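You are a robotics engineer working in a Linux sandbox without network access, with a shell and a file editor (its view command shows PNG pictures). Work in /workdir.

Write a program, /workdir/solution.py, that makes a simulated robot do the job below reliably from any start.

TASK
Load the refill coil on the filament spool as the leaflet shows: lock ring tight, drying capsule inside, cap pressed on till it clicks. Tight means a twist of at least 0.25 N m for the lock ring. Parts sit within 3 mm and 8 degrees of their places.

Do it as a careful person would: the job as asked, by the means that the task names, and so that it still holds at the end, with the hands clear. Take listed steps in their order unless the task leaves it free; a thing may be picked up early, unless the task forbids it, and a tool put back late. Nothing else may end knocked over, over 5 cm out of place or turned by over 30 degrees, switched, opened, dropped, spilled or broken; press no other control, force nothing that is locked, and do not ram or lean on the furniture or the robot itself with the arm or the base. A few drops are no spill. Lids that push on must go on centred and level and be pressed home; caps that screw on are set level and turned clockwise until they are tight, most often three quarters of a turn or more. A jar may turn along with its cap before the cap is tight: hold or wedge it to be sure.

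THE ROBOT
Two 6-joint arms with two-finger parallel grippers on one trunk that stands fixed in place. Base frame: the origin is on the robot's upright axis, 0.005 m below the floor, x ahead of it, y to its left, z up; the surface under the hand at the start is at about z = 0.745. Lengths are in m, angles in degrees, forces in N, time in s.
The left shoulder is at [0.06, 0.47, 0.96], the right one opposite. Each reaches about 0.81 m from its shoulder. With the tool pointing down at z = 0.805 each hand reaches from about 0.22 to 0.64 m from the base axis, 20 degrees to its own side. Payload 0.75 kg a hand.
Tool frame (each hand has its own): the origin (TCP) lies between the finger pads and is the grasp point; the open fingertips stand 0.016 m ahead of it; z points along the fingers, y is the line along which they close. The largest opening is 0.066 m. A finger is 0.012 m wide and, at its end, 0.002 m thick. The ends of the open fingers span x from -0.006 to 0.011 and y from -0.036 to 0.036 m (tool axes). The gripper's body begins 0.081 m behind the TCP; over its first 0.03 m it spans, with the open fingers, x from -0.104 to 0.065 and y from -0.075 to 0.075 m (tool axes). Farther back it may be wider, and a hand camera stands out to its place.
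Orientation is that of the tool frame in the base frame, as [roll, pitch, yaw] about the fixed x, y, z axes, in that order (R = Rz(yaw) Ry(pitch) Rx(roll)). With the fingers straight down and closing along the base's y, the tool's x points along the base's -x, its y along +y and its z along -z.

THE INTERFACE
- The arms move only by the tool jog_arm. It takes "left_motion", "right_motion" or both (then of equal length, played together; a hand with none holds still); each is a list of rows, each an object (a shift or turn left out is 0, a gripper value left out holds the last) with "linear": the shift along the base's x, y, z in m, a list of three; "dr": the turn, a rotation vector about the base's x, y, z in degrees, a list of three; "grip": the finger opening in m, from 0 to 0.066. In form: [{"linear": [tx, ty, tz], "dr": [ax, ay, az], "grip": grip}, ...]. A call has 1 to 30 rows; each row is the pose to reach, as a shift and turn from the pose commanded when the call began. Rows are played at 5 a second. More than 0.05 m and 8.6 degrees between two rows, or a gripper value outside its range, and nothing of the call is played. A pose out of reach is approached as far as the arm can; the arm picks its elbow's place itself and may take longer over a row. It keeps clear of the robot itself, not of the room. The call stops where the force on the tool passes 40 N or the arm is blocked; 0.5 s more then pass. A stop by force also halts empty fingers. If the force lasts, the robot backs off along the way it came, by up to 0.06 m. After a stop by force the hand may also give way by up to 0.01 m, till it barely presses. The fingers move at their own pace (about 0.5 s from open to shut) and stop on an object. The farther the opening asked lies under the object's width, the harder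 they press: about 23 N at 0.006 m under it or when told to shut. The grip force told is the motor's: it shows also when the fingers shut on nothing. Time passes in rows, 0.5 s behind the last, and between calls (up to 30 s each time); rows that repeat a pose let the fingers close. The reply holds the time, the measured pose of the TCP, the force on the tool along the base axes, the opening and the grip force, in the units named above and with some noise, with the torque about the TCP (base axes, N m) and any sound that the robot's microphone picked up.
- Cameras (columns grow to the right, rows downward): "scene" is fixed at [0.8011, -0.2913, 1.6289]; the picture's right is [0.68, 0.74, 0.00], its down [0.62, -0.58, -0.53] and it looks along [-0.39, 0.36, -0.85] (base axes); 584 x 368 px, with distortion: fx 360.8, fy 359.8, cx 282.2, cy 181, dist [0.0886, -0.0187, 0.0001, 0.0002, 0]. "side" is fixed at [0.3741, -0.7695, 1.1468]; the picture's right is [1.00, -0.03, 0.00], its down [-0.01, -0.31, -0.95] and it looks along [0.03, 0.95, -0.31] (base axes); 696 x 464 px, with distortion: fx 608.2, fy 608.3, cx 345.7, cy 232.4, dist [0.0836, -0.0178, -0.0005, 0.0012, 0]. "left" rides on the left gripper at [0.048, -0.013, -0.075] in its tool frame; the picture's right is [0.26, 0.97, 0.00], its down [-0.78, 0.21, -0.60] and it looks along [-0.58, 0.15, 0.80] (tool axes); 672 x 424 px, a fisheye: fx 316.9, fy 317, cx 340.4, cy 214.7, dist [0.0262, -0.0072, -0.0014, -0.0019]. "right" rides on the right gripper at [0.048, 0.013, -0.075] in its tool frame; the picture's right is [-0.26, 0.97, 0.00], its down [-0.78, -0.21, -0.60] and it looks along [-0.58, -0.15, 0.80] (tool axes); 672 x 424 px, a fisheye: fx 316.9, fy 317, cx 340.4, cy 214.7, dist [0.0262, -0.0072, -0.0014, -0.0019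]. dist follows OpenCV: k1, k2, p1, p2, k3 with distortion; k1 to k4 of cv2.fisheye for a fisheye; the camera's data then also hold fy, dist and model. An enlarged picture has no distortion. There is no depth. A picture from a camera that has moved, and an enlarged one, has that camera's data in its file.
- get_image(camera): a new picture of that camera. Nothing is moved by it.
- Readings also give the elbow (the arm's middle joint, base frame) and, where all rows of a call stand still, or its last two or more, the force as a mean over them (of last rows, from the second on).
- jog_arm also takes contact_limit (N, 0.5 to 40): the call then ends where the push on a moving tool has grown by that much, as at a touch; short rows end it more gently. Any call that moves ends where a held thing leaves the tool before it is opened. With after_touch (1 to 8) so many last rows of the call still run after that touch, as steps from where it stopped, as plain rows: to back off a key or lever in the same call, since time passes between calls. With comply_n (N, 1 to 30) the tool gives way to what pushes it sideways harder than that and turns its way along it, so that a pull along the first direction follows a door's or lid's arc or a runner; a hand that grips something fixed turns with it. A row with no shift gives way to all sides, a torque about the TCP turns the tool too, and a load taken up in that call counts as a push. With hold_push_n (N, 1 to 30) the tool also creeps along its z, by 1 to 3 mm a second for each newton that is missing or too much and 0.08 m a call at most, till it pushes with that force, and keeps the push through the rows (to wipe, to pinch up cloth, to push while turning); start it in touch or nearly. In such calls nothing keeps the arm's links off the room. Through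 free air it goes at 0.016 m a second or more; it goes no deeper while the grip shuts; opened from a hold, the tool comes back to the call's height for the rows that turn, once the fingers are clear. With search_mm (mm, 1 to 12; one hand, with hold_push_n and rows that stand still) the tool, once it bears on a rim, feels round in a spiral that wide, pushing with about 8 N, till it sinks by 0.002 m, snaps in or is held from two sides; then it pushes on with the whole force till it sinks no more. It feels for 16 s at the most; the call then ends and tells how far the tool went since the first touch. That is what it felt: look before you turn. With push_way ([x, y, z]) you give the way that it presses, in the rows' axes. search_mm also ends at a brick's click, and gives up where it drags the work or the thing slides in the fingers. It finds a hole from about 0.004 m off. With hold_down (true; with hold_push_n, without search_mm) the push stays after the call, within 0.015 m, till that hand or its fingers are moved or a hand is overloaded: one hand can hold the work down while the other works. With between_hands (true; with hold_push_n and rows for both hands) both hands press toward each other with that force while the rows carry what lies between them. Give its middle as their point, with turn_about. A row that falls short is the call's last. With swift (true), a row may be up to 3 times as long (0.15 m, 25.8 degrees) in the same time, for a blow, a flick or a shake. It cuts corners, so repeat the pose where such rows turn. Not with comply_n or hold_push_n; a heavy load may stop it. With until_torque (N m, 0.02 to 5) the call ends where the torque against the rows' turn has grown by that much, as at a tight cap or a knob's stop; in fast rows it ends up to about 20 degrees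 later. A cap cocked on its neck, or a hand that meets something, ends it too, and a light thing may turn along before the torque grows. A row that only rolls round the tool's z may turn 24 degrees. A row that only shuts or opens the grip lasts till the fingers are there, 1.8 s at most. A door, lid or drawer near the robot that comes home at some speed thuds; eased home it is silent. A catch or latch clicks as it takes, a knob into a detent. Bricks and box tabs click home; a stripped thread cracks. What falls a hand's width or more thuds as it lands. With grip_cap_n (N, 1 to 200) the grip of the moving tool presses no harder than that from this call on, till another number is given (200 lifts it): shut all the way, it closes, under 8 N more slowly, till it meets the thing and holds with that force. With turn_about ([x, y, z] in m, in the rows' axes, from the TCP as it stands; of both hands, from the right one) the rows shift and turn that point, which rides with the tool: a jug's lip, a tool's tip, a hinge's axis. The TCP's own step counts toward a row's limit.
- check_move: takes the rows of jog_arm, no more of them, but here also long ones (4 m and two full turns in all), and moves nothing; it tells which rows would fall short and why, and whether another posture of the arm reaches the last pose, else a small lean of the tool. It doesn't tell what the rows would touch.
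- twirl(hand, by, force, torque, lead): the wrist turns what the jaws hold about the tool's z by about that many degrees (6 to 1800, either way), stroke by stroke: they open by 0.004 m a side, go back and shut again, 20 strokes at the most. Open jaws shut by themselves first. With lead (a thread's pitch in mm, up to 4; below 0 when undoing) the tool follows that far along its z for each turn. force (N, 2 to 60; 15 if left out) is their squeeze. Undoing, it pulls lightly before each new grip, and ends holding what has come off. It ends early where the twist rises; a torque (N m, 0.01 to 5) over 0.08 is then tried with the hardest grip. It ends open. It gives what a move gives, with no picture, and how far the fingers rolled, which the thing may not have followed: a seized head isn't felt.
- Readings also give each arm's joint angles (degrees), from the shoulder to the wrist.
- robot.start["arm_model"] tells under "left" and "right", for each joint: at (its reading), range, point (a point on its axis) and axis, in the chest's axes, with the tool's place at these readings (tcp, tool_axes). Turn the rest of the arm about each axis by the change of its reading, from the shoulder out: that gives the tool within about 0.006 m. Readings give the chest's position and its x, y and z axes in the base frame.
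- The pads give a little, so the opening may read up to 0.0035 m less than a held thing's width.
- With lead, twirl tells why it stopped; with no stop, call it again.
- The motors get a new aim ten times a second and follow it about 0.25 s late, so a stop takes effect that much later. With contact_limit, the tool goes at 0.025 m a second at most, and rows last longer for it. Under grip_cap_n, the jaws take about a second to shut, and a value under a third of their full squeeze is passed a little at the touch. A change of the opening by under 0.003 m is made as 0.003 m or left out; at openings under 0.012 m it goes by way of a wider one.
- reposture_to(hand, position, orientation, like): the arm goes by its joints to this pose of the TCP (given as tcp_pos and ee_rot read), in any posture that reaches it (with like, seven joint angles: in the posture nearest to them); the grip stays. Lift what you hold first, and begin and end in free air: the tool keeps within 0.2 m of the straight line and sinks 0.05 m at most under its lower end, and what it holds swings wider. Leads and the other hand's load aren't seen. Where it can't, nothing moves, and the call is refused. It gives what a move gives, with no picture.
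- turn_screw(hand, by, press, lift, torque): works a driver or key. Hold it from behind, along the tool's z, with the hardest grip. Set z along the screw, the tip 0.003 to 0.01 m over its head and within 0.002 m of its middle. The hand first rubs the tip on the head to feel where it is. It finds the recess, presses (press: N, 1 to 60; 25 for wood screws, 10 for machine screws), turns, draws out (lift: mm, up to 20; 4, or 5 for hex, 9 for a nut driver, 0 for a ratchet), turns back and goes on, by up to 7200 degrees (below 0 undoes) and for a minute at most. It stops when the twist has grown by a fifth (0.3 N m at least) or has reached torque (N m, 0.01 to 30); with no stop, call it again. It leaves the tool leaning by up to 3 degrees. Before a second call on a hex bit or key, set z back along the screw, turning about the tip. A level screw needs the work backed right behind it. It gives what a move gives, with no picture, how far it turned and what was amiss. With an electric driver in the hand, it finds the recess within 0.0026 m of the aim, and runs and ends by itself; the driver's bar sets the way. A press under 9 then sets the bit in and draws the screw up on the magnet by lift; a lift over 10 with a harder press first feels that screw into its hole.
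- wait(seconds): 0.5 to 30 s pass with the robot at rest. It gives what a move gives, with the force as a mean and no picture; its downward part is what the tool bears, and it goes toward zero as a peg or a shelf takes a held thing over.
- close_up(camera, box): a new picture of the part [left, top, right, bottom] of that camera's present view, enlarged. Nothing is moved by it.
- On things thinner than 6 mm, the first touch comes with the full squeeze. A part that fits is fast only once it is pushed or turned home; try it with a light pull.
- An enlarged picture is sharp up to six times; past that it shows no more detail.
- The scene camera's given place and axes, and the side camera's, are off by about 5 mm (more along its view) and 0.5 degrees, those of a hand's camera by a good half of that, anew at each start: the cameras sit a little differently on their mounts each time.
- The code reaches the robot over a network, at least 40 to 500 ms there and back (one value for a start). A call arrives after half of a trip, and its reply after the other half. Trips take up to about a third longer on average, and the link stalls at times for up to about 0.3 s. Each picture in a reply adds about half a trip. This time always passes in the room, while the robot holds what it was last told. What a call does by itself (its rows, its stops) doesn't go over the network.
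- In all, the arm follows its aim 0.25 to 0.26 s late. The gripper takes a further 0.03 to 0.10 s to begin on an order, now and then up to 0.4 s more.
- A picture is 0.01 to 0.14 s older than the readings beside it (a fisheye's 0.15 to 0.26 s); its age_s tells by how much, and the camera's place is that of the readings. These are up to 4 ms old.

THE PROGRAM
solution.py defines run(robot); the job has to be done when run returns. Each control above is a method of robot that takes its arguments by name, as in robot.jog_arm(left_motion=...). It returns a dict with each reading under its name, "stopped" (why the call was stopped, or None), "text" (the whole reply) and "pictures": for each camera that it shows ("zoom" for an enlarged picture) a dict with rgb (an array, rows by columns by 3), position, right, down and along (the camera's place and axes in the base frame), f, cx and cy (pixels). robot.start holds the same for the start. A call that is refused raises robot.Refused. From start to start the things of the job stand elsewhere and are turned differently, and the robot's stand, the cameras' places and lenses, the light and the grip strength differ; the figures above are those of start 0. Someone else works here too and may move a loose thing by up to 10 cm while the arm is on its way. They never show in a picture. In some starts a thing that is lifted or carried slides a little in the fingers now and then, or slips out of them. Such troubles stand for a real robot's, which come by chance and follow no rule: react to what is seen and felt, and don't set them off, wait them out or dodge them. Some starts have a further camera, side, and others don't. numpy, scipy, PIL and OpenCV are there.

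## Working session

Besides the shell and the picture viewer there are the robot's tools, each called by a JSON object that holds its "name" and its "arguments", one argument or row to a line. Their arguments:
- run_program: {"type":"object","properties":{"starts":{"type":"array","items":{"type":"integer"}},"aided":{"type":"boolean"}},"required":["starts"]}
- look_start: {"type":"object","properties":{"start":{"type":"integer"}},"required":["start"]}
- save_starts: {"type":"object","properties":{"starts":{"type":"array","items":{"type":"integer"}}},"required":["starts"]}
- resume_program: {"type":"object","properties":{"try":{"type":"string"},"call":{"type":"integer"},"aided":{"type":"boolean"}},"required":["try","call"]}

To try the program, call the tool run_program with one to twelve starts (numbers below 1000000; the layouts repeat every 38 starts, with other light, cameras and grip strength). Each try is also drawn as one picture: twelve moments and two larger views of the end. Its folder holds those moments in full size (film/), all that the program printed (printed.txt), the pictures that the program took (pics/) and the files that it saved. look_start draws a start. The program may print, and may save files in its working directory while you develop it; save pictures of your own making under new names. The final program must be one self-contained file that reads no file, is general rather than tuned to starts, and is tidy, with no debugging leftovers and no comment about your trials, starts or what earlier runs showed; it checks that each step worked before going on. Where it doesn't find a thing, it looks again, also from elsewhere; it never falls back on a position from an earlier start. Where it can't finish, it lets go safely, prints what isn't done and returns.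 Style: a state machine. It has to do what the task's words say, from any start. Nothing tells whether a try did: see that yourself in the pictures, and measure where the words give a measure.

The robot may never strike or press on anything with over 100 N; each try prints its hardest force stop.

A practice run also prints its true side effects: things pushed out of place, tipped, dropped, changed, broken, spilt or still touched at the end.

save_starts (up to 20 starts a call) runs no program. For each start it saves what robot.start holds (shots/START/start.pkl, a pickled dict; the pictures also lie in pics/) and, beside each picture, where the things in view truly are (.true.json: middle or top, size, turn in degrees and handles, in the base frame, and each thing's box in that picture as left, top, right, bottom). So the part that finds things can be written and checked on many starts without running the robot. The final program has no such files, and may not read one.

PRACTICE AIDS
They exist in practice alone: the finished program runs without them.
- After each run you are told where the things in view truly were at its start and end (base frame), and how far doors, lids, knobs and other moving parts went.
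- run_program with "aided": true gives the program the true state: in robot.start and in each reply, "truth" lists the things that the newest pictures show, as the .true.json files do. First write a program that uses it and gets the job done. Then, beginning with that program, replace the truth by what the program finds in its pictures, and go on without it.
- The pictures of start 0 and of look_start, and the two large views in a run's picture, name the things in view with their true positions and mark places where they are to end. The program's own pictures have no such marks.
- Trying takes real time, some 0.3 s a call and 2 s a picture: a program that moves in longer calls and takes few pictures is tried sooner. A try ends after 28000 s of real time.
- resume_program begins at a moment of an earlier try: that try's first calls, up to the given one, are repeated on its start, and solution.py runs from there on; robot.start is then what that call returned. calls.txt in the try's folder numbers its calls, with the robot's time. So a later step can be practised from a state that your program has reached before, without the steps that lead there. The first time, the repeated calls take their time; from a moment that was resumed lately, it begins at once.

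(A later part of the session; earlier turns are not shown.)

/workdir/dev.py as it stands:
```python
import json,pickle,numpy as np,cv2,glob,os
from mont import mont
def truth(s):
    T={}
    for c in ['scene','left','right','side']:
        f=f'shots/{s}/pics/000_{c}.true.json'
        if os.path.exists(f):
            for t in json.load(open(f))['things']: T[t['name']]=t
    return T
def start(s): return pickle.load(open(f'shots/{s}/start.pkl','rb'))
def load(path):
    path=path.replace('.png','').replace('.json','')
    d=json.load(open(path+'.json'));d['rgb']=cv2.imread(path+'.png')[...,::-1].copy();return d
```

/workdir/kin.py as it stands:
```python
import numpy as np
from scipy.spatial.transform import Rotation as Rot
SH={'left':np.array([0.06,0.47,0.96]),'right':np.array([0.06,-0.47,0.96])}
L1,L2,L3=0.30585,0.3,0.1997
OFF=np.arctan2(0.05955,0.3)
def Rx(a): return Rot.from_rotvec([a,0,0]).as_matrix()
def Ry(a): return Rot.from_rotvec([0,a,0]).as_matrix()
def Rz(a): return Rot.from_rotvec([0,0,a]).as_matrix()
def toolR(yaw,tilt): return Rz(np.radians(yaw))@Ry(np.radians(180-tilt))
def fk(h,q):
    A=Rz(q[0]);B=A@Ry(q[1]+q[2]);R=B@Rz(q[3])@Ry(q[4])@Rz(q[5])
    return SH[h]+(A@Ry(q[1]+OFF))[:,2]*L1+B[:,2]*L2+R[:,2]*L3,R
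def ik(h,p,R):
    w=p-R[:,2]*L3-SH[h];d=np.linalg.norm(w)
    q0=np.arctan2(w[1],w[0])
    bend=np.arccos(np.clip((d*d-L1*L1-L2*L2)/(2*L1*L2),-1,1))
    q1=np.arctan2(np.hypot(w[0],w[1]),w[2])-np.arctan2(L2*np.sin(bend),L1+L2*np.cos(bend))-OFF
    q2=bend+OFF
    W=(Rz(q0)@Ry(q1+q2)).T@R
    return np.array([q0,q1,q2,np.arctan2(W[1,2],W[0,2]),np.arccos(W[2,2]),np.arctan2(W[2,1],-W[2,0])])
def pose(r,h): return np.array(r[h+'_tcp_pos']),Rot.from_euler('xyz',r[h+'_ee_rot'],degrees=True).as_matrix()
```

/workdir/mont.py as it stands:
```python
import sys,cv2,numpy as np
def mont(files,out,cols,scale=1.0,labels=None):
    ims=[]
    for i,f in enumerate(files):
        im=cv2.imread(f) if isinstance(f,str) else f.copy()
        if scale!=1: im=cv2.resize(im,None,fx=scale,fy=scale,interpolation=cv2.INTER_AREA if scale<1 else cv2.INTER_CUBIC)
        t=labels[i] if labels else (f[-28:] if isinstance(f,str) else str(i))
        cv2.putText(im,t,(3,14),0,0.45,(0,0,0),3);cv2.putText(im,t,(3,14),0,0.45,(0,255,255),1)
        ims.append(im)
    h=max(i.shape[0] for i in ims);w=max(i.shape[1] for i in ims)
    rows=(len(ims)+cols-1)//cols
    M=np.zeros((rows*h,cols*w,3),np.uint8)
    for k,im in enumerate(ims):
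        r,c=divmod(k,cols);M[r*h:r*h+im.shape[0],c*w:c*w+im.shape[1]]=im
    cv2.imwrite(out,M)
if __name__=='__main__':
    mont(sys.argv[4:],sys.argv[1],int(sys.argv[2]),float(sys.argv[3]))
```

```bash
cd /workdir && cat $(ls -d runs/* | tail -1)/printed.txt | sed 's/None//; s/  */ /g'
```

```text
repost p [-100.4 -113.1 117. ] e [-1.88 0.01 -3. ] dq [ 0.18 0.31 -0.1 -0.11 0.49 0.54] F [0.4, 1.3, 1.5]
[49.1, 19.6, 0.0, 99.2, -0.1, 32.0, 0.4] [49.12 19.56 99.25 -0.11 31.89 0.54]
wait p [-100.3 -113.2 117. ] e [-1.78 -0.09 -3. ] dq [ 0.18 0.31 -0.1 -0.21 0.49 0.55] F [0.4, 0.2, 2.1]
repost p [ -4.5 2.8 110.3] e [-4.5 2.8 -9.7] dq [-0.09 0.21 1.11 -0.08 -0.02 -0.03] F [-3.3, 2.8, 0.4]
[44.9, 37.8, 0.0, 69.3, 0.1, 44.3, -0.1] [-44.9 37.79 69.29 -0.08 44.22 -0.03]
wait p [ -3.6 2.2 109.2] e [ -3.6 2.2 -10.8] dq [-0.07 0.56 0.66 -0.09 0.18 0. ] F [-5.0, 5.1, -0.9]
down p [-2. 0.4 86. ] e [-2. 0.4 -4. ] dq [-0.09 0.35 -0.1 -0.09 0.56 -0.01] F [0.8, -1.3, 1.9]
wait p [-2. 0.4 85.9] e [-2. 0.4 -4.1] dq [-0.09 0.35 -0.1 -0.09 0.54 -0.01] F [1.0, -0.4, 1.6]
wait p [-2. 0.4 85.8] e [-2. 0.4 -4.2] dq [-0.09 0.36 -0.09 -0.09 0.53 -0.01] F [0.4, -0.9, 1.4]
u+1 p [-2.3 0.5 84. ] e [-3.01 1.2 -6. ] dq [-0.1 0.28 0.38 -0.08 0.23 -0.03] F [-1.6, 0.9, 0.8]
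u+1 p [-2.3 0.9 81.3] e [-3.72 2.31 -8.7 ] dq [-0.07 0.38 0.66 -0.1 0.17 0.01] F [-3.8, 3.5, 1.0]
u+1 p [-2.4 0.8 79.5] e [ -4.53 2.91 -10.5 ] dq [-0.09 0.41 0.9 -0.09 0.1 -0.01] F [-4.6, 4.6, 0.8]
u+1 p [-1.6 -0.1 79.8] e [ -4.44 2.72 -10.2 ] dq [-0.09 0.42 0.8 -0.08 0.17 -0.02] F [-4.3, 5.0, 0.4]
u+1 p [-0.7 -0.8 79.6] e [ -4.25 2.72 -10.4 ] dq [-0.08 0.41 0.9 -0.09 -0.01 -0. ] F [-4.4, 4.1, 0.9]
u+1 p [ 0.3 -1.7 79.8] e [ -3.96 2.53 -10.2 ] dq [-0.07 0.46 0.76 -0.1 0.08 0.01] F [-4.9, 4.6, 0.1]
u-1 p [ 0.3 -1.7 79.9] e [ -3.25 1.82 -10.1 ] dq [-0.07 0.67 0.36 -0.1 0.27 0.01] F [-1.3, 1.8, -0.1]
u-1 p [ 0.5 -1.9 79.7] e [ -2.34 0.92 -10.3 ] dq [-0.07 0.9 0.01 -0.1 0.29 0.01] F [0.9, -1.7, 1.2]
u-1 p [-0.6 -0.8 77.1] e [ -2.73 1.31 -12.9 ] dq [-0.07 1.14 -0.01 -0.1 0.37 0.01] F [2.8, -2.3, -0.3]
u-1 p [-1.4 -0.2 75.5] e [ -2.82 1.21 -14.5 ] dq [-0.09 1.32 -0.05 -0.09 0.33 -0.01] F [3.1, -3.0, -0.3]
u-1 p [-2.5 0.8 73.1] e [ -3.21 1.5 -16.9 ] dq [-0.09 1.56 -0.1 -0.08 0.44 -0.02] F [2.8, -3.4, 0.5]
u-1 p [-3.3 1.8 71.2] e [ -3.3 1.8 -18.8] dq [-0.08 1.76 -0.14 -0.1 0.49 0. ] F [3.8, -3.8, -0.3]
u-1 p [-4. 2.5 69.7] e [ -3.29 1.8 -20.3 ] dq [-0.08 1.93 -0.19 -0.1 0.46 0. ] F [3.7, -3.5, -0.4]
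u-1 p [-5.2 3.8 67. ] e [ -3.78 2.39 -23. ] dq [-0.07 2.15 -0.13 -0.1 0.48 0.01] F [5.7, -5.1, -1.3]
u-1 p [-5.5 4.2 65.7] e [ -3.37 2.09 -24.3 ] dq [-0.06 2.36 -0.25 -0.11 0.39 0.03] F [4.8, -4.6, -0.9]
u-1 p [-6.3 4.8 64.7] e [ -3.46 1.98 -25.3 ] dq [-0.08 2.5 -0.32 -0.1 0.43 0.01] F [4.9, -4.4, -1.2]
u-1 p [-7.5 6.1 65.1] e [ -3.95 2.58 -24.9 ] dq [-0.07 2.31 -0.06 -0.11 0.34 0.02] F [5.3, -4.5, -2.1]
u-1 p [-7.5 6.1 65. ] e [ -3.24 1.87 -25. ] dq [-0.07 2.52 -0.42 -0.11 0.5 0.02] F [4.2, -4.9, -1.4]
u+1 p [-7.5 6.1 65. ] e [ -3.95 2.58 -25. ] dq [-0.07 2.32 -0.05 -0.11 0.33 0.02] F [5.4, -5.0, -1.0]
u+1 p [-7.5 6.2 65. ] e [ -4.66 3.38 -25. ] dq [-0.06 2.11 0.34 -0.11 0.15 0.03] F [1.8, -1.4, -2.2]
u+1 p [-7.9 6.5 64.8] e [ -5.77 4.39 -25.2 ] dq [-0.07 1.92 0.66 -0.11 0.22 0.02] F [-0.2, 0.2, -1.4]
u+1 p [-7.7 6.3 65.2] e [ -6.28 4.89 -24.8 ] dq [-0.07 1.69 1.03 -0.11 -0.02 0.02] F [-0.6, 0.3, -1.8]
u+1 p [-6.3 4.8 68.3] e [ -5.59 4.1 -21.7 ] dq [-0.08 1.49 0.85 -0.1 0.05 0. ] F [-1.3, 2.9, -1.2]
u+1 p [-5.3 3.9 70.2] e [ -5.3 3.9 -19.8] dq [-0.07 1.3 0.88 -0.1 0.02 0.01] F [-1.1, 3.2, -0.8]
v+1 p [-4.8 3.6 71.6] e [ -5.5 2.89 -18.4 ] dq [-0.16 1.25 0.71 -0.03 0.13 -0.12] F [-1.5, 1.4, -0.1]
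v+1 p [-3.1 4.9 71.9] e [ -4.51 3.48 -18.1 ] dq [-0.08 1.29 0.59 0.07 0.22 -0.12] F [-1.6, 1.2, -0.5]
v+1 p [-3.1 4.9 72. ] e [ -5.21 2.77 -18. ] dq [-0.19 1.28 0.59 0.16 0.23 -0.29] F [-2.1, 2.7, -0.4]
v+1 p [-2.7 5.7 71.9] e [ -5.52 2.86 -18.1 ] dq [-0.21 1.23 0.7 0.18 0.17 -0.31] F [-1.5, 2.8, -1.6]
v+1 p [-1.9 6.4 71.9] e [ -5.42 2.85 -18.1 ] dq [-0.2 1.24 0.67 0.18 0.18 -0.31] F [-2.4, 2.5, -0.2]
v+1 p [-1.2 6.8 71.8] e [ -5.43 2.54 -18.2 ] dq [-0.22 1.29 0.6 0.2 0.21 -0.34] F [-2.8, 0.8, -1.1]
v-1 p [-0.8 7.2 71.8] e [ -4.32 3.65 -18.2 ] dq [-0.05 1.3 0.59 0.07 0.21 -0.09] F [-0.5, 0.8, -0.2]
v-1 p [-0.8 7.2 71.8] e [ -3.62 4.36 -18.2 ] dq [ 0.06 1.3 0.59 -0.02 0.21 0.07] F [0.0, -0.5, -0.2]
v-1 p [-1. 7. 71.8] e [ -3.11 4.87 -18.2 ] dq [ 0.14 1.3 0.59 -0.09 0.21 0.02] F [-1.5, 1.9, 0.3]
v-1 p [-1.3 6.7 71.8] e [ -2.71 5.28 -18.2 ] dq [ 0.2 1.3 0.59 -0.14 0.21 0.11] F [-1.1, 1.5, -0.6]
v-1 p [-2.6 5.6 71.9] e [ -3.3 4.89 -18.1 ] dq [ 0.15 1.26 0.64 -0.18 0.2 0.18] F [-0.6, 2.3, -1.0]
v-1 p [-2.9 5.3 71.9] e [ -2.9 5.3 -18.1] dq [ 0.19 1.26 0.64 -0.15 0.2 0.1 ] F [-1.6, 1.7, -0.7]
v-1 p [-3.9 4.5 71.8] e [ -3.2 5.21 -18.2 ] dq [ 0.16 1.24 0.7 -0.13 0.16 0.06] F [-2.0, 0.8, -0.5]
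v-1 p [-4.2 4.1 71.8] e [ -2.79 5.52 -18.2 ] dq [ 0.22 1.25 0.68 -0.18 0.17 0.14] F [-1.8, 2.5, -1.3]
v-1 p [-5.6 2.4 71.7] e [ -3.49 4.53 -18.3 ] dq [ 0.07 1.3 0.61 0.01 0.19 -0.05] F [-0.5, 0.8, -0.1]
v-1 p [-5.6 2.4 71.7] e [ -2.78 5.24 -18.3 ] dq [ 0.18 1.3 0.61 -0.08 0.19 0.11] F [-1.1, 1.3, -0.5]
v-1 p [-6.8 1.1 72. ] e [ -3.28 4.65 -18. ] dq [ 0.09 1.29 0.57 -0.02 0.24 -0. ] F [-1.0, 1.6, -1.1]
v-1 p [-6.8 1.1 72. ] e [ -2.57 5.36 -18. ] dq [ 0.2 1.29 0.57 -0.11 0.24 0.16] F [-1.4, 0.2, -0.9]
v+1 p [-6.8 1.1 72. ] e [ -3.28 4.65 -18. ] dq [ 0.09 1.29 0.57 -0.02 0.24 -0. ] F [-1.4, 1.3, -1.4]
v+1 p [-6.8 1.1 72. ] e [ -3.98 3.94 -18. ] dq [-0.02 1.29 0.56 0.07 0.25 -0.17] F [-0.7, 1.4, -0.8]
v+1 p [-6.8 1.1 72. ] e [ -4.69 3.23 -18. ] dq [-0.13 1.29 0.56 0.15 0.25 -0.33] F [-1.5, 1.8, -0.8]
v+1 p [-6.3 1.6 72. ] e [ -4.89 3.02 -18. ] dq [-0.18 1.29 0.56 0.28 0.25 -0.38] F [-0.1, -0.6, -0.9]
v+1 p [-6.4 2.1 71.9] e [ -5.7 2.81 -18.1 ] dq [-0.22 1.22 0.72 0.16 0.16 -0.32] F [0.0, -0.7, 0.0]
v+1 p [-5.4 2.7 72. ] e [ -5.4 2.7 -18. ] dq [-0.21 1.26 0.61 0.15 0.22 -0.31] F [0.8, -1.8, -0.4]
z+1 p [-5. 3.4 71.8] e [ -5. 3.4 -19.2] dq [-0.12 1.36 0.64 0.09 0.19 -0.18] F [-1.9, 0.7, -1.1]
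z+1 p [-5.3 3.7 71.6] e [ -5.3 3.7 -20.4] dq [-0.12 1.42 0.76 0.09 0.13 -0.18] F [-1.8, 0.9, -1.8]
z+1 p [-5.5 3.9 71.5] e [ -5.5 3.9 -21.5] dq [-0.12 1.49 0.81 0.09 0.1 -0.18] F [-1.0, 1.1, -1.8]
z+1 p [-5.3 3.8 72.3] e [ -5.3 3.8 -21.7] dq [-0.12 1.54 0.75 0.08 0.1 -0.17] F [-1.9, 1.2, -1.4]
z+1 p [-4.8 3.5 72.8] e [ -4.8 3.5 -22.2] dq [-0.1 1.69 0.58 0.07 0.13 -0.15] F [-1.5, 1.7, -0.9]
z+1 p [-4.8 3.5 72.9] e [ -4.8 3.5 -23.1] dq [-0.1 1.75 0.65 0.07 0. -0.15] F [0.1, -0.3, -1.7]
z-1 p [-4.8 3.5 72.9] e [ -4.8 3.5 -22.1] dq [-0.1 1.68 0.58 0.07 0.14 -0.15] F [-0.1, -0.2, -1.3]
z-1 p [-4.8 3.5 72.9] e [ -4.8 3.5 -21.1] dq [-0.1 1.61 0.51 0.07 0.28 -0.15] F [0.4, -1.3, -1.8]
z-1 p [-4.8 3.5 72.9] e [ -4.8 3.5 -20.1] dq [-0.1 1.53 0.44 0.07 0.43 -0.15] F [0.6, 0.0, -1.0]
z-1 p [-4.5 3.1 73.1] e [ -4.5 3.1 -18.9] dq [-0.11 1.49 0.3 0.08 0.5 -0.16] F [0.5, -0.8, 0.3]
z-1 p [-4.3 3. 73.2] e [ -4.3 3. -17.8] dq [-0.1 1.41 0.27 0.07 0.52 -0.15] F [-1.1, 0.0, -1.6]
z-1 p [-4.3 2.6 73.4] e [ -4.3 2.6 -16.6] dq [-0.13 1.32 0.22 0.1 0.56 -0.19] F [-1.0, 1.8, 0.2]
z-1 p [-3.8 2. 74.1] e [ -3.8 2. -14.9] dq [-0.14 1.2 0.19 0.1 0.4 -0.21] F [0.8, -2.1, 1.1]
z-1 p [-3.3 1.5 74.2] e [ -3.3 1.5 -13.8] dq [-0.14 1.16 0.11 0.11 0.33 -0.21] F [2.2, -2.9, 1.5]
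z-1 p [-3. 1.5 74.1] e [ -3. 1.5 -12.9] dq [-0.12 1.09 0.09 0.09 0.32 -0.17] F [2.4, -3.0, 0.1]
z-1 p [-3. 1.4 74.2] e [ -3. 1.4 -11.8] dq [-0.12 0.97 0.12 0.1 0.3 -0.19] F [1.1, -1.9, 1.3]
z-1 p [-2.7 1.1 74.4] e [ -2.7 1.1 -10.6] dq [-0.12 0.92 0.02 0.1 0.37 -0.19] F [1.4, -1.8, -0.3]
z-1 p [-2.6 1. 74.5] e [-2.6 1. -9.5] dq [-0.12 0.86 -0.1 0.1 0.55 -0.19] F [0.2, -0.3, 0.6]
z+1 p [-2.6 1. 74.5] e [ -2.6 1. -10.5] dq [-0.12 0.94 -0.04 0.1 0.41 -0.19] F [-0.4, -1.0, 1.2]
z+1 p [-2.7 1.1 74.3] e [ -2.7 1.1 -11.7] dq [-0.12 1. 0.08 0.1 0.22 -0.19] F [0.5, -0.7, 0.7]
z+1 p [-2.8 1.3 74.2] e [ -2.8 1.3 -12.8] dq [-0.12 1.09 0.11 0.09 0.2 -0.17] F [-0.2, -0.2, -0.2]
z+1 p [-3.1 1.5 74. ] e [ -3.1 1.5 -14. ] dq [-0.12 1.16 0.19 0.1 0.15 -0.19] F [-0.4, -0.9, -0.1]
z+1 p [-3.2 1.6 73.9] e [ -3.2 1.6 -15.1] dq [-0.12 1.21 0.31 0.1 -0.03 -0.19] F [0.6, -0.9, -0.5]
z+1 p [-3.7 2.2 73.7] e [ -3.7 2.2 -16.3] dq [-0.12 1.29 0.31 0.09 0.2 -0.17] F [-0.9, -0.2, -1.1]
```

```bash
cd /workdir && cat kin.py > solution.py; cat >> solution.py <<'E'
import pickle
np.set_printoptions(precision=2,suppress=True,linewidth=200)
def run(robot):
    T={t['name']:np.array(t['centre']) for t in robot.start['truth']}
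    S=T['spool half'];log=[];cmd={};pics=[];last={}
    def rec(tag,h,r):
        last.update(r)
        log.append((tag,h,cmd[h],{k:v for k,v in r.items() if k!='pictures'}))
        if r['stopped']:print(tag,r['stopped'])
    def go(h,p,R,tag='',hold=2,grip=None,**kw):
        p0,R0=cmd[h];lin=p-p0;dr=Rot.from_matrix(R@R0.T).as_rotvec(degrees=True)
        n=int(max(1,np.ceil(np.linalg.norm(lin)/0.025),np.ceil(np.linalg.norm(dr)/5)))
        rows=[{'linear':list(lin*(i+1)/n),'dr':list(dr*(i+1)/n)} for i in range(n)]
        if grip is not None: rows[0]['grip']=grip
        rows+=rows[-1:]*hold
        r=robot.jog_arm(**{h+'_motion':rows},**kw);cmd[h]=(p,R);rec(tag,h,r);return r
    def snap(tag,h,box=None):
        r=robot.close_up(camera=h,box=box) if box else robot.get_image(camera=h)
        pics.append(dict(tag=tag,cam=h,pic=list(r['pictures'].values())[0],truth=robot.start['truth'],read=dict(last)))
    for h,names in (('right',['spool flange','lock ring','spool half']),('left',['refill coil','drying capsule','stem cap','spool half'])):
        home=SH[h]+[0.3,0,-0.02];R=toolR(0,30)
        r=robot.reposture_to(hand=h,position=list(home),orientation=list(Rot.from_matrix(R).as_euler('xyz',degrees=True)))
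        cmd[h]=(home,R);rec('repost',h,r)
    for h,names in (('right',['spool flange','lock ring','spool half']),('left',['refill coil','drying capsule','stem cap','spool half'])):
        home=cmd[h]
        for n in names:
            d=T[n]-SH[h];yaw=np.degrees(np.arctan2(d[1],d[0]));R=toolR(yaw,35)
            top=T[n]+[0,0,{'spool half':.042,'drying capsule':.034}.get(n,.015)]
            go(h,np.r_[top[:2],0.92]-R[:,2]*[.03,.03,0],R,'over');snap(n+' far',h)
            go(h,top+[0,0,0.045],R,'near');snap(n+' near',h);snap(n+' zoom',h,[190,0,490,250])
            if n in('spool flange','refill coil'):pass
            go(h,np.r_[top[:2],0.92],R,'over')
        go(h,*home)
        go(h,home[0]+[0.1,0,-0.08],toolR(0,0))
        for g in (0.066,0.05,0.035,0.018,0.0,0.066):
            go(h,*cmd[h],grip=g,hold=4);snap('finger',h)
        go(h,*home)
    pickle.dump((log,pics),open('log.pkl','wb'))
E
```

```text
(no output)
```

{"name": "run_program", "arguments": {
  "starts": [4,2,13,23],
  "aided": true
}}

```text
start 4: the program ran to its end; ended at 98 s after 74 calls; force stops 0; side effects: none; picture: runs/006_start4/film.png
truly, at the start (base frame, m): refill coil middle [0.406, 0.283, 0.765], turned -49.0 degrees; spool flange middle [0.546, -0.184, 0.757], turned -32.0 degrees; drying capsule middle [0.391, 0.087, 0.779], turned -52.0 degrees; lock ring middle [0.36, 0.015, 0.752], turned -86.0 degrees; stem cap middle [0.273, 0.032, 0.755], turned 107.0 degrees; work board middle [0.454, 0.031, 0.748], turned -86.0 degrees; spool half middle [0.499, 0.034, 0.787], turned -86.0 degrees
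truly, at the end (base frame, m): refill coil middle [0.406, 0.283, 0.765], turned -49.0 degrees; spool flange middle [0.546, -0.184, 0.757], turned -32.0 degrees; drying capsule middle [0.391, 0.087, 0.779], turned -52.0 degrees; lock ring middle [0.36, 0.015, 0.752], turned -86.0 degrees; stem cap middle [0.273, 0.032, 0.755], turned 107.0 degrees

start 2: the program ran to its end; ended at 96 s after 74 calls; force stops 0; side effects: none; picture: runs/006_start2/film.png
truly, at the start (base frame, m): refill coil middle [0.506, 0.224, 0.766], turned -136.0 degrees; spool flange middle [0.488, -0.272, 0.758], turned 161.0 degrees; drying capsule middle [0.405, 0.066, 0.78], turned -75.0 degrees; lock ring middle [0.349, -0.091, 0.753], turned 93.0 degrees; stem cap middle [0.301, 0.08, 0.759], turned 127.0 degrees; work board middle [0.451, -0.049, 0.749], turned -95.0 degrees; spool half middle [0.496, -0.052, 0.788], turned -95.0 degrees
truly, at the end (base frame, m): refill coil middle [0.506, 0.224, 0.766], turned -136.0 degrees; spool flange middle [0.488, -0.272, 0.758], turned 161.0 degrees; drying capsule middle [0.405, 0.066, 0.78], turned -75.0 degrees; lock ring middle [0.349, -0.091, 0.753], turned 93.0 degrees; stem cap middle [0.301, 0.08, 0.759], turned 127.0 degrees

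start 13: the program ran to its end; ended at 97 s after 74 calls; force stops 0; side effects: none; picture: runs/006_start13/film.png
truly, at the start (base frame, m): refill coil middle [0.561, 0.261, 0.775], turned -125.0 degrees; spool flange middle [0.521, -0.19, 0.767], turned -96.0 degrees; drying capsule middle [0.458, 0.131, 0.789], turned -159.0 degrees; lock ring middle [0.399, -0.028, 0.762], turned -102.0 degrees; stem cap middle [0.357, -0.13, 0.768], turned -167.0 degrees; work board middle [0.495, 0.008, 0.758], turned -96.0 degrees; spool half middle [0.54, 0.004, 0.797], turned -96.0 degrees
truly, at the end (base frame, m): refill coil middle [0.561, 0.261, 0.775], turned -125.0 degrees; spool flange middle [0.521, -0.19, 0.767], turned -96.0 degrees; drying capsule middle [0.458, 0.131, 0.789], turned -159.0 degrees; lock ring middle [0.399, -0.028, 0.762], turned -102.0 degrees; stem cap middle [0.357, -0.13, 0.768], turned -167.0 degrees

start 23: the program ran to its end; ended at 111 s after 74 calls; force stops 0; side effects: none; picture: runs/006_start23/film.png
truly, at the start (base frame, m): refill coil middle [0.49, 0.237, 0.768], turned -176.0 degrees; spool flange middle [0.505, -0.222, 0.76], turned -87.0 degrees; drying capsule middle [0.369, 0.045, 0.782], turned 81.0 degrees; lock ring middle [0.367, -0.025, 0.755], turned 111.0 degrees; stem cap middle [0.277, -0.125, 0.76], turned 113.0 degrees; spool half middle [0.493, -0.027, 0.79], turned -87.0 degrees; work board middle [0.448, -0.03, 0.751], turned -87.0 degrees
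truly, at the end (base frame, m): refill coil middle [0.49, 0.237, 0.768], turned -176.0 degrees; spool flange middle [0.505, -0.222, 0.76], turned -87.0 degrees; drying capsule middle [0.369, 0.045, 0.782], turned 81.0 degrees; lock ring middle [0.367, -0.025, 0.755], turned 111.0 degrees; stem cap middle [0.277, -0.125, 0.76], turned 113.0 degrees
```

```bash
cd /workdir; ls runs; python3 -c "
from dev import *
log,pics=pickle.load(open(sorted(glob.glob('runs/*start4/log.pkl'))[-1],'rb'))
P=[p for p in pics if 'far' not in p['tag']]
P=[p for p in P if p['tag']!='finger']+[p for p in P if p['tag']=='finger'][0:4:3]
mont([p['pic']['rgb'][:500,:,::-1].copy() for p in P],'tmp/m1.png',4,0.65,[p['tag'] for p in P])
for p in P[:4]: print(p['tag'],{k:v for k,v in p['pic'].items() if k!='rgb'},p['pic']['rgb'].shape)
"
```

```text
003_start5
004_start5
005_start4
006_start13
006_start2
006_start23
006_start4
spool flange near {'position': array([ 0.4633, -0.2196,  0.844 ]), 'right': array([-0.3082,  0.9411,  0.1388]), 'down': array([ 0.3777, -0.0128,  0.9258]), 'along': array([ 0.8731,  0.3378, -0.3515]), 'f': 316.9, 'cx': 340.4, 'cy': 214.7, 'fy': 317.0, 'dist': array([ 0.0262, -0.0072, -0.0014, -0.0019]), 'model': 'fisheye', 'age_s': 0.188} (424, 672, 3)
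spool flange zoom {'position': array([ 0.4633, -0.2196,  0.844 ]), 'right': array([-0.3082,  0.9411,  0.1388]), 'down': array([ 0.3777, -0.0128,  0.9258]), 'along': array([ 0.8731,  0.3378, -0.3515]), 'f': 552.4, 'cx': 337.0, 'cy': 543.1, 'age_s': 0.165} (672, 672, 3)
lock ring near {'position': array([ 0.3028, -0.0542,  0.8378]), 'right': array([-0.7121,  0.6878,  0.1406]), 'down': array([0.3406, 0.1635, 0.9259]), 'along': array([ 0.6139,  0.7072, -0.3507]), 'f': 316.9, 'cx': 340.4, 'cy': 214.7, 'fy': 317.0, 'dist': array([ 0.0262, -0.0072, -0.0014, -0.0019]), 'model': 'fisheye', 'age_s': 0.18} (424, 672, 3)
lock ring zoom {'position': array([ 0.3028, -0.0542,  0.8378]), 'right': array([-0.7121,  0.6878,  0.1406]), 'down': array([0.3406, 0.1635, 0.9259]), 'along': array([ 0.6139,  0.7072, -0.3507]), 'f': 552.4, 'cx': 337.0, 'cy': 543.1, 'age_s': 0.177} (672, 672, 3)
```

View /workdir/tmp/m1.png

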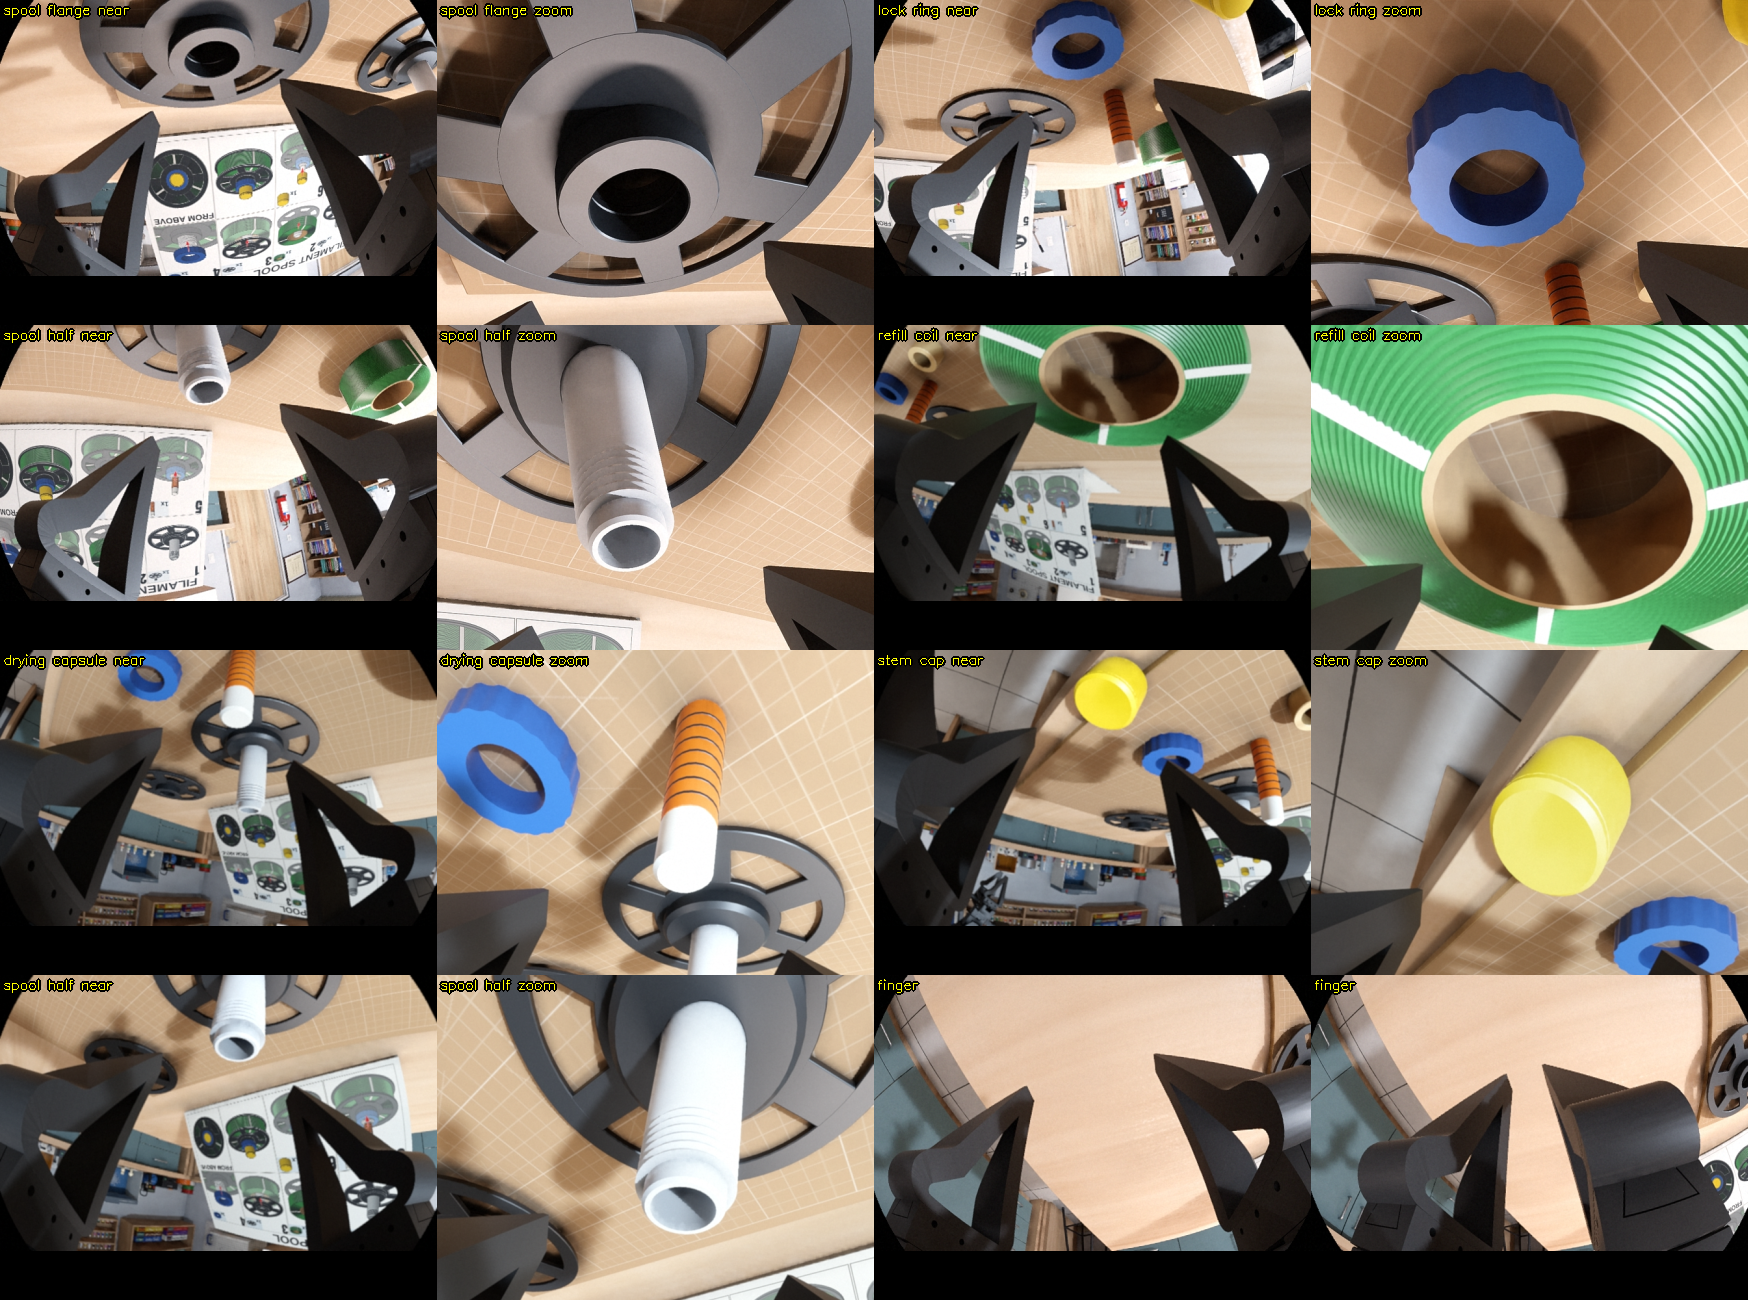

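```bash
cd /workdir && cat > t_col.py <<'E'
from dev import *
def uv(rgb):
    L=np.log(rgb.astype(np.float32)+8);return L[...,0]-L[...,1],L[...,2]-L[...,1],L.mean(-1)
names=['refill coil','spool flange','lock ring','drying capsule','stem cap','spool half']
H={n:np.zeros((400,400)) for n in names};crops={n:[] for n in names}
for s in range(28):
    d=start(s)
    for c,p in d['pictures'].items():
        for t in json.load(open(f'shots/{s}/pics/000_{c}.true.json'))['things']:
            if t['name'] in H:
                l,tp,r,b=[max(0,x) for x in t['box']];im=p['rgb'][tp:b+1,l:r+1]
                if im.size==0: continue
                u,v,_=uv(im);h,_,_=np.histogram2d(-v.ravel(),u.ravel(),400,[[-1.5,2.5],[-2,2]]);H[t['name']]+=h/u.size
                m=max(r-l,b-tp)*0.7;cx,cy=(l+r)/2,(tp+b)/2
                crops[t['name']].append(cv2.resize(cv2.getRectSubPix(p['rgb'],(int(2*m)+2,int(2*m)+2),(cx,cy)),(48,48))[...,::-1])
ims=[]
for n in names:
    g=np.clip(np.log1p(H[n]*2000)*40,0,255).astype(np.uint8);g=cv2.applyColorMap(g,cv2.COLORMAP_INFERNO)
    for k in range(0,400,50): g[k]=g[k]//2+50;g[:,k]=g[:,k]//2+50
    g[150]=255;g[:,200]=255;ims.append(g)
mont(ims,'tmp/m1.png',3,1,names)
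rows=[]
for n in ['drying capsule','stem cap','spool half','spool flange']:
    C=crops[n][:96];C+= [C[0]*0]*(96-len(C))
    for k in range(3): rows.append(np.hstack(C[k*32:k*32+32]))
cv2.imwrite('tmp/m2.png',np.vstack(rows))
E
python3 t_col.py
```

```text
Traceback (most recent call last):
  File "/workdir/t_col.py", line 11, in <module>
    l,tp,r,b=[max(0,x) for x in t['box']];im=p['rgb'][tp:b+1,l:r+1]
                                ~^^^^^^^
KeyError: 'box'
```

View /workdir/tmp/m1.png

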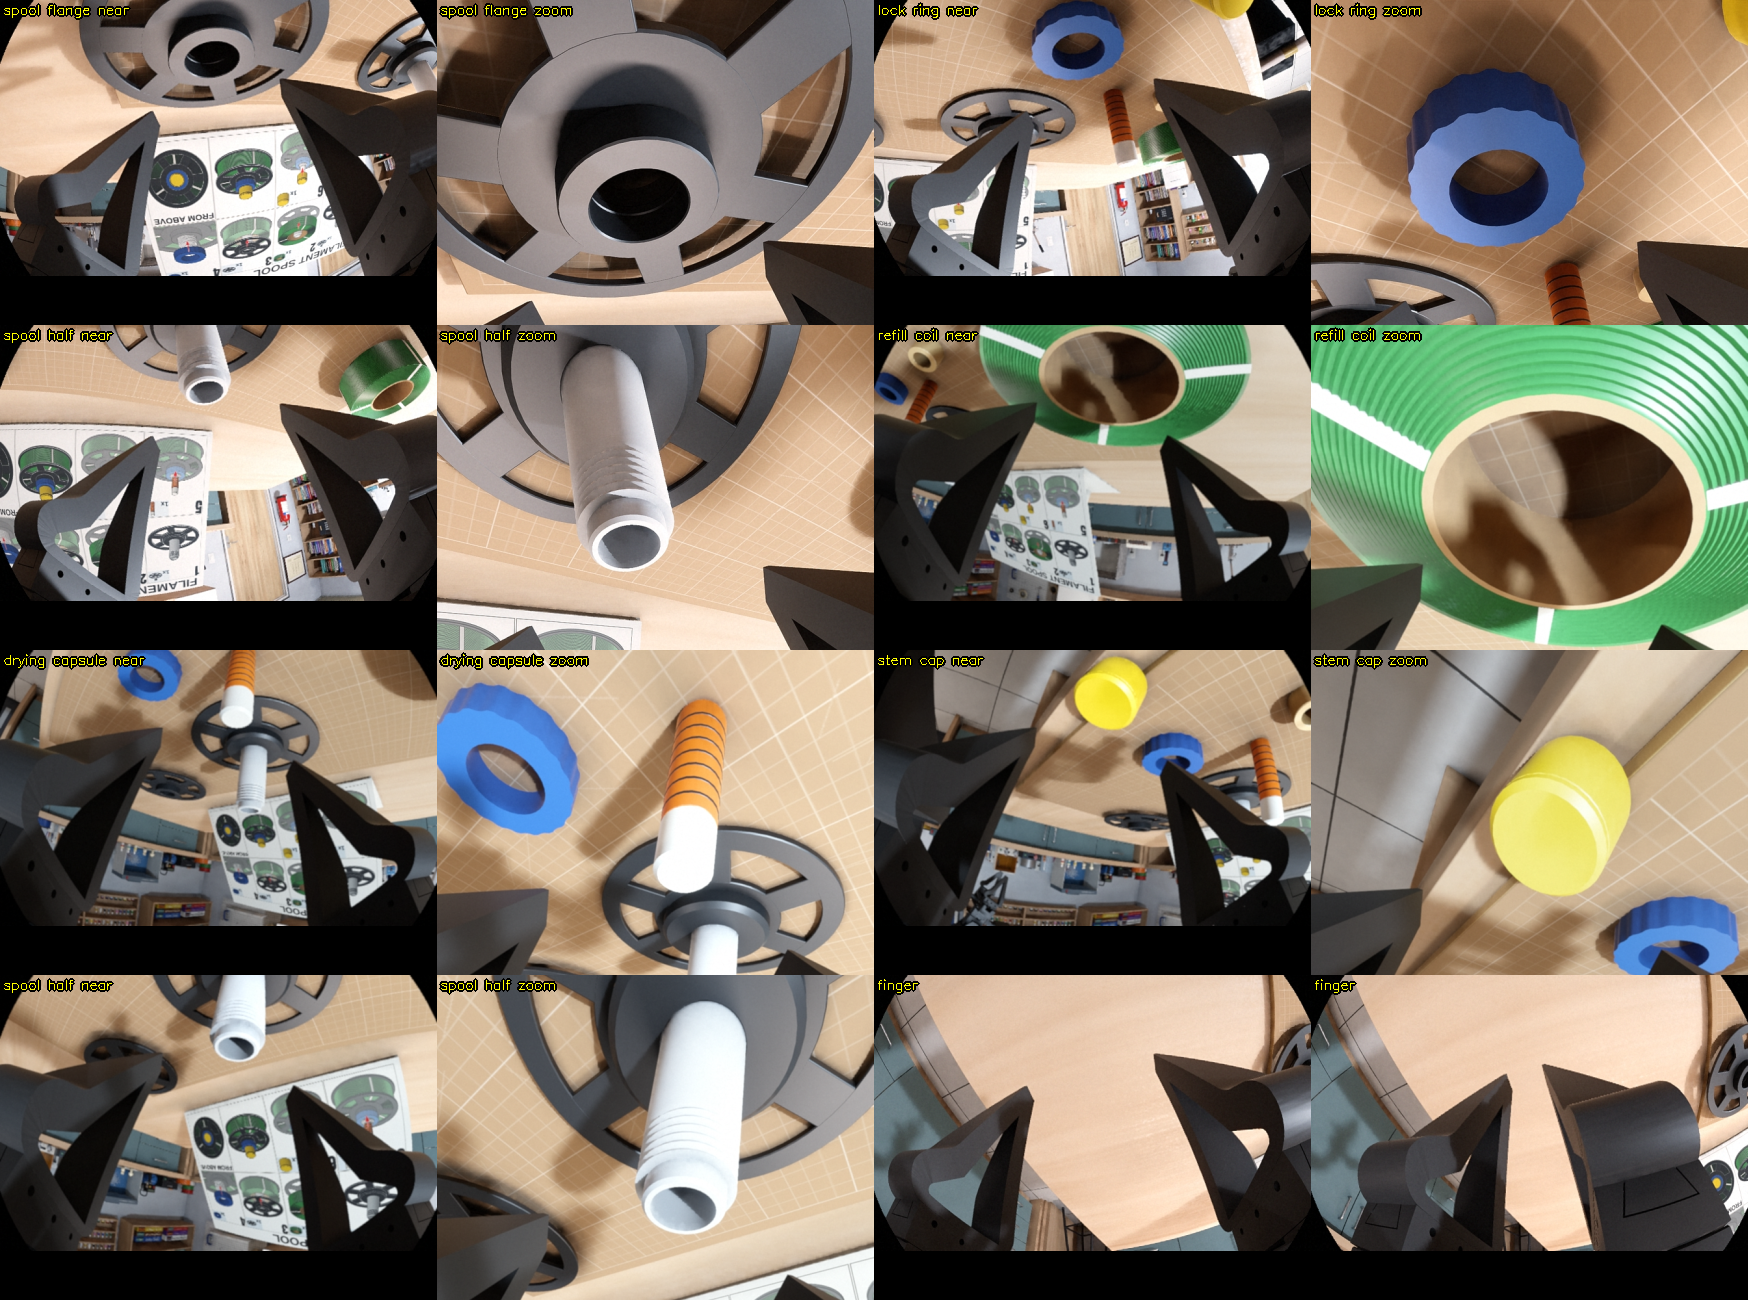

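View /workdir/tmp/m2.png

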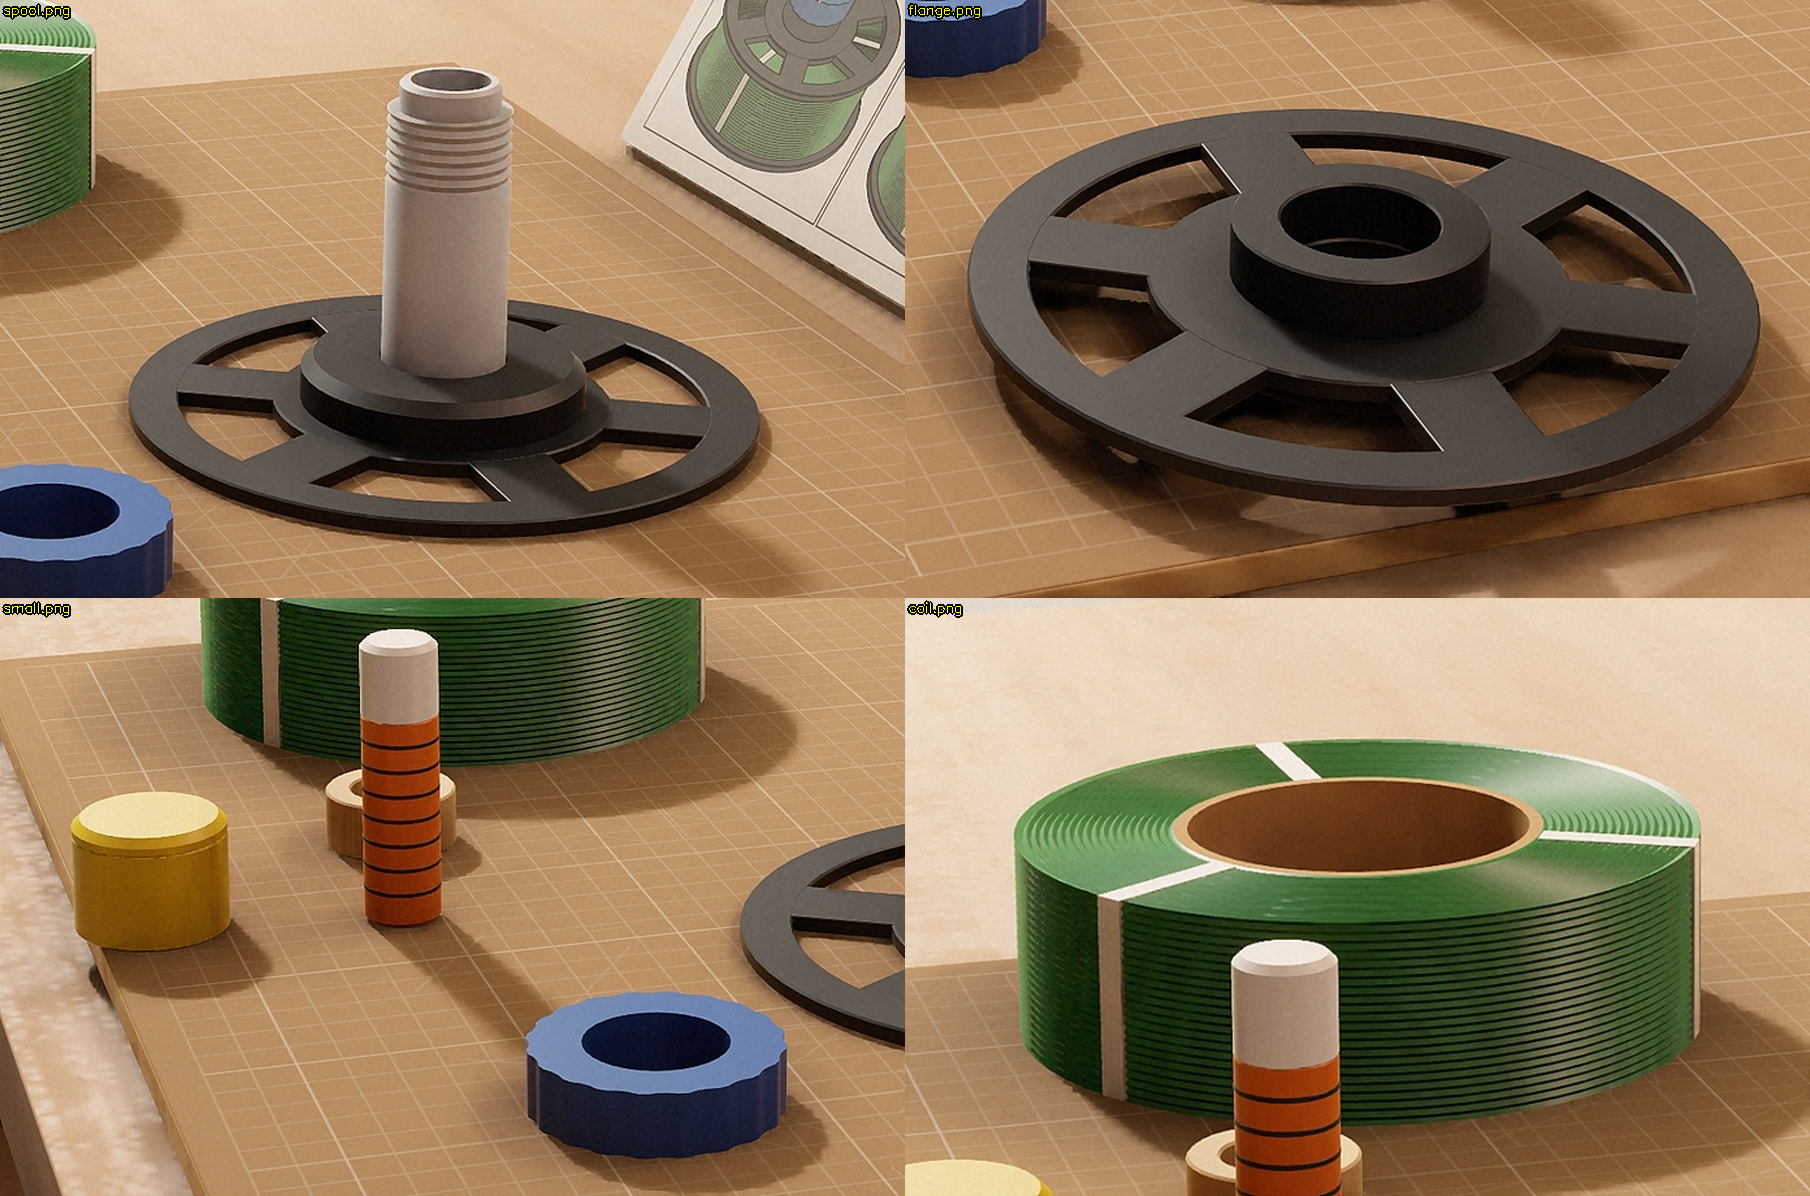

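```bash
cd /workdir && sed -i "s/if t\['name'\] in H:/if t['name'] in H and 'box' in t:/" t_col.py && python3 t_col.py && python3 -c "
import cv2,numpy as np
a=cv2.imread('tmp/m1.png');b=cv2.imread('tmp/m2.png')
a=np.pad(a,((0,0),(0,b.shape[1]-a.shape[1]),(0,0)));cv2.imwrite('tmp/m3.png',np.vstack([a,b]))" && echo ok
```

```text
ok
```

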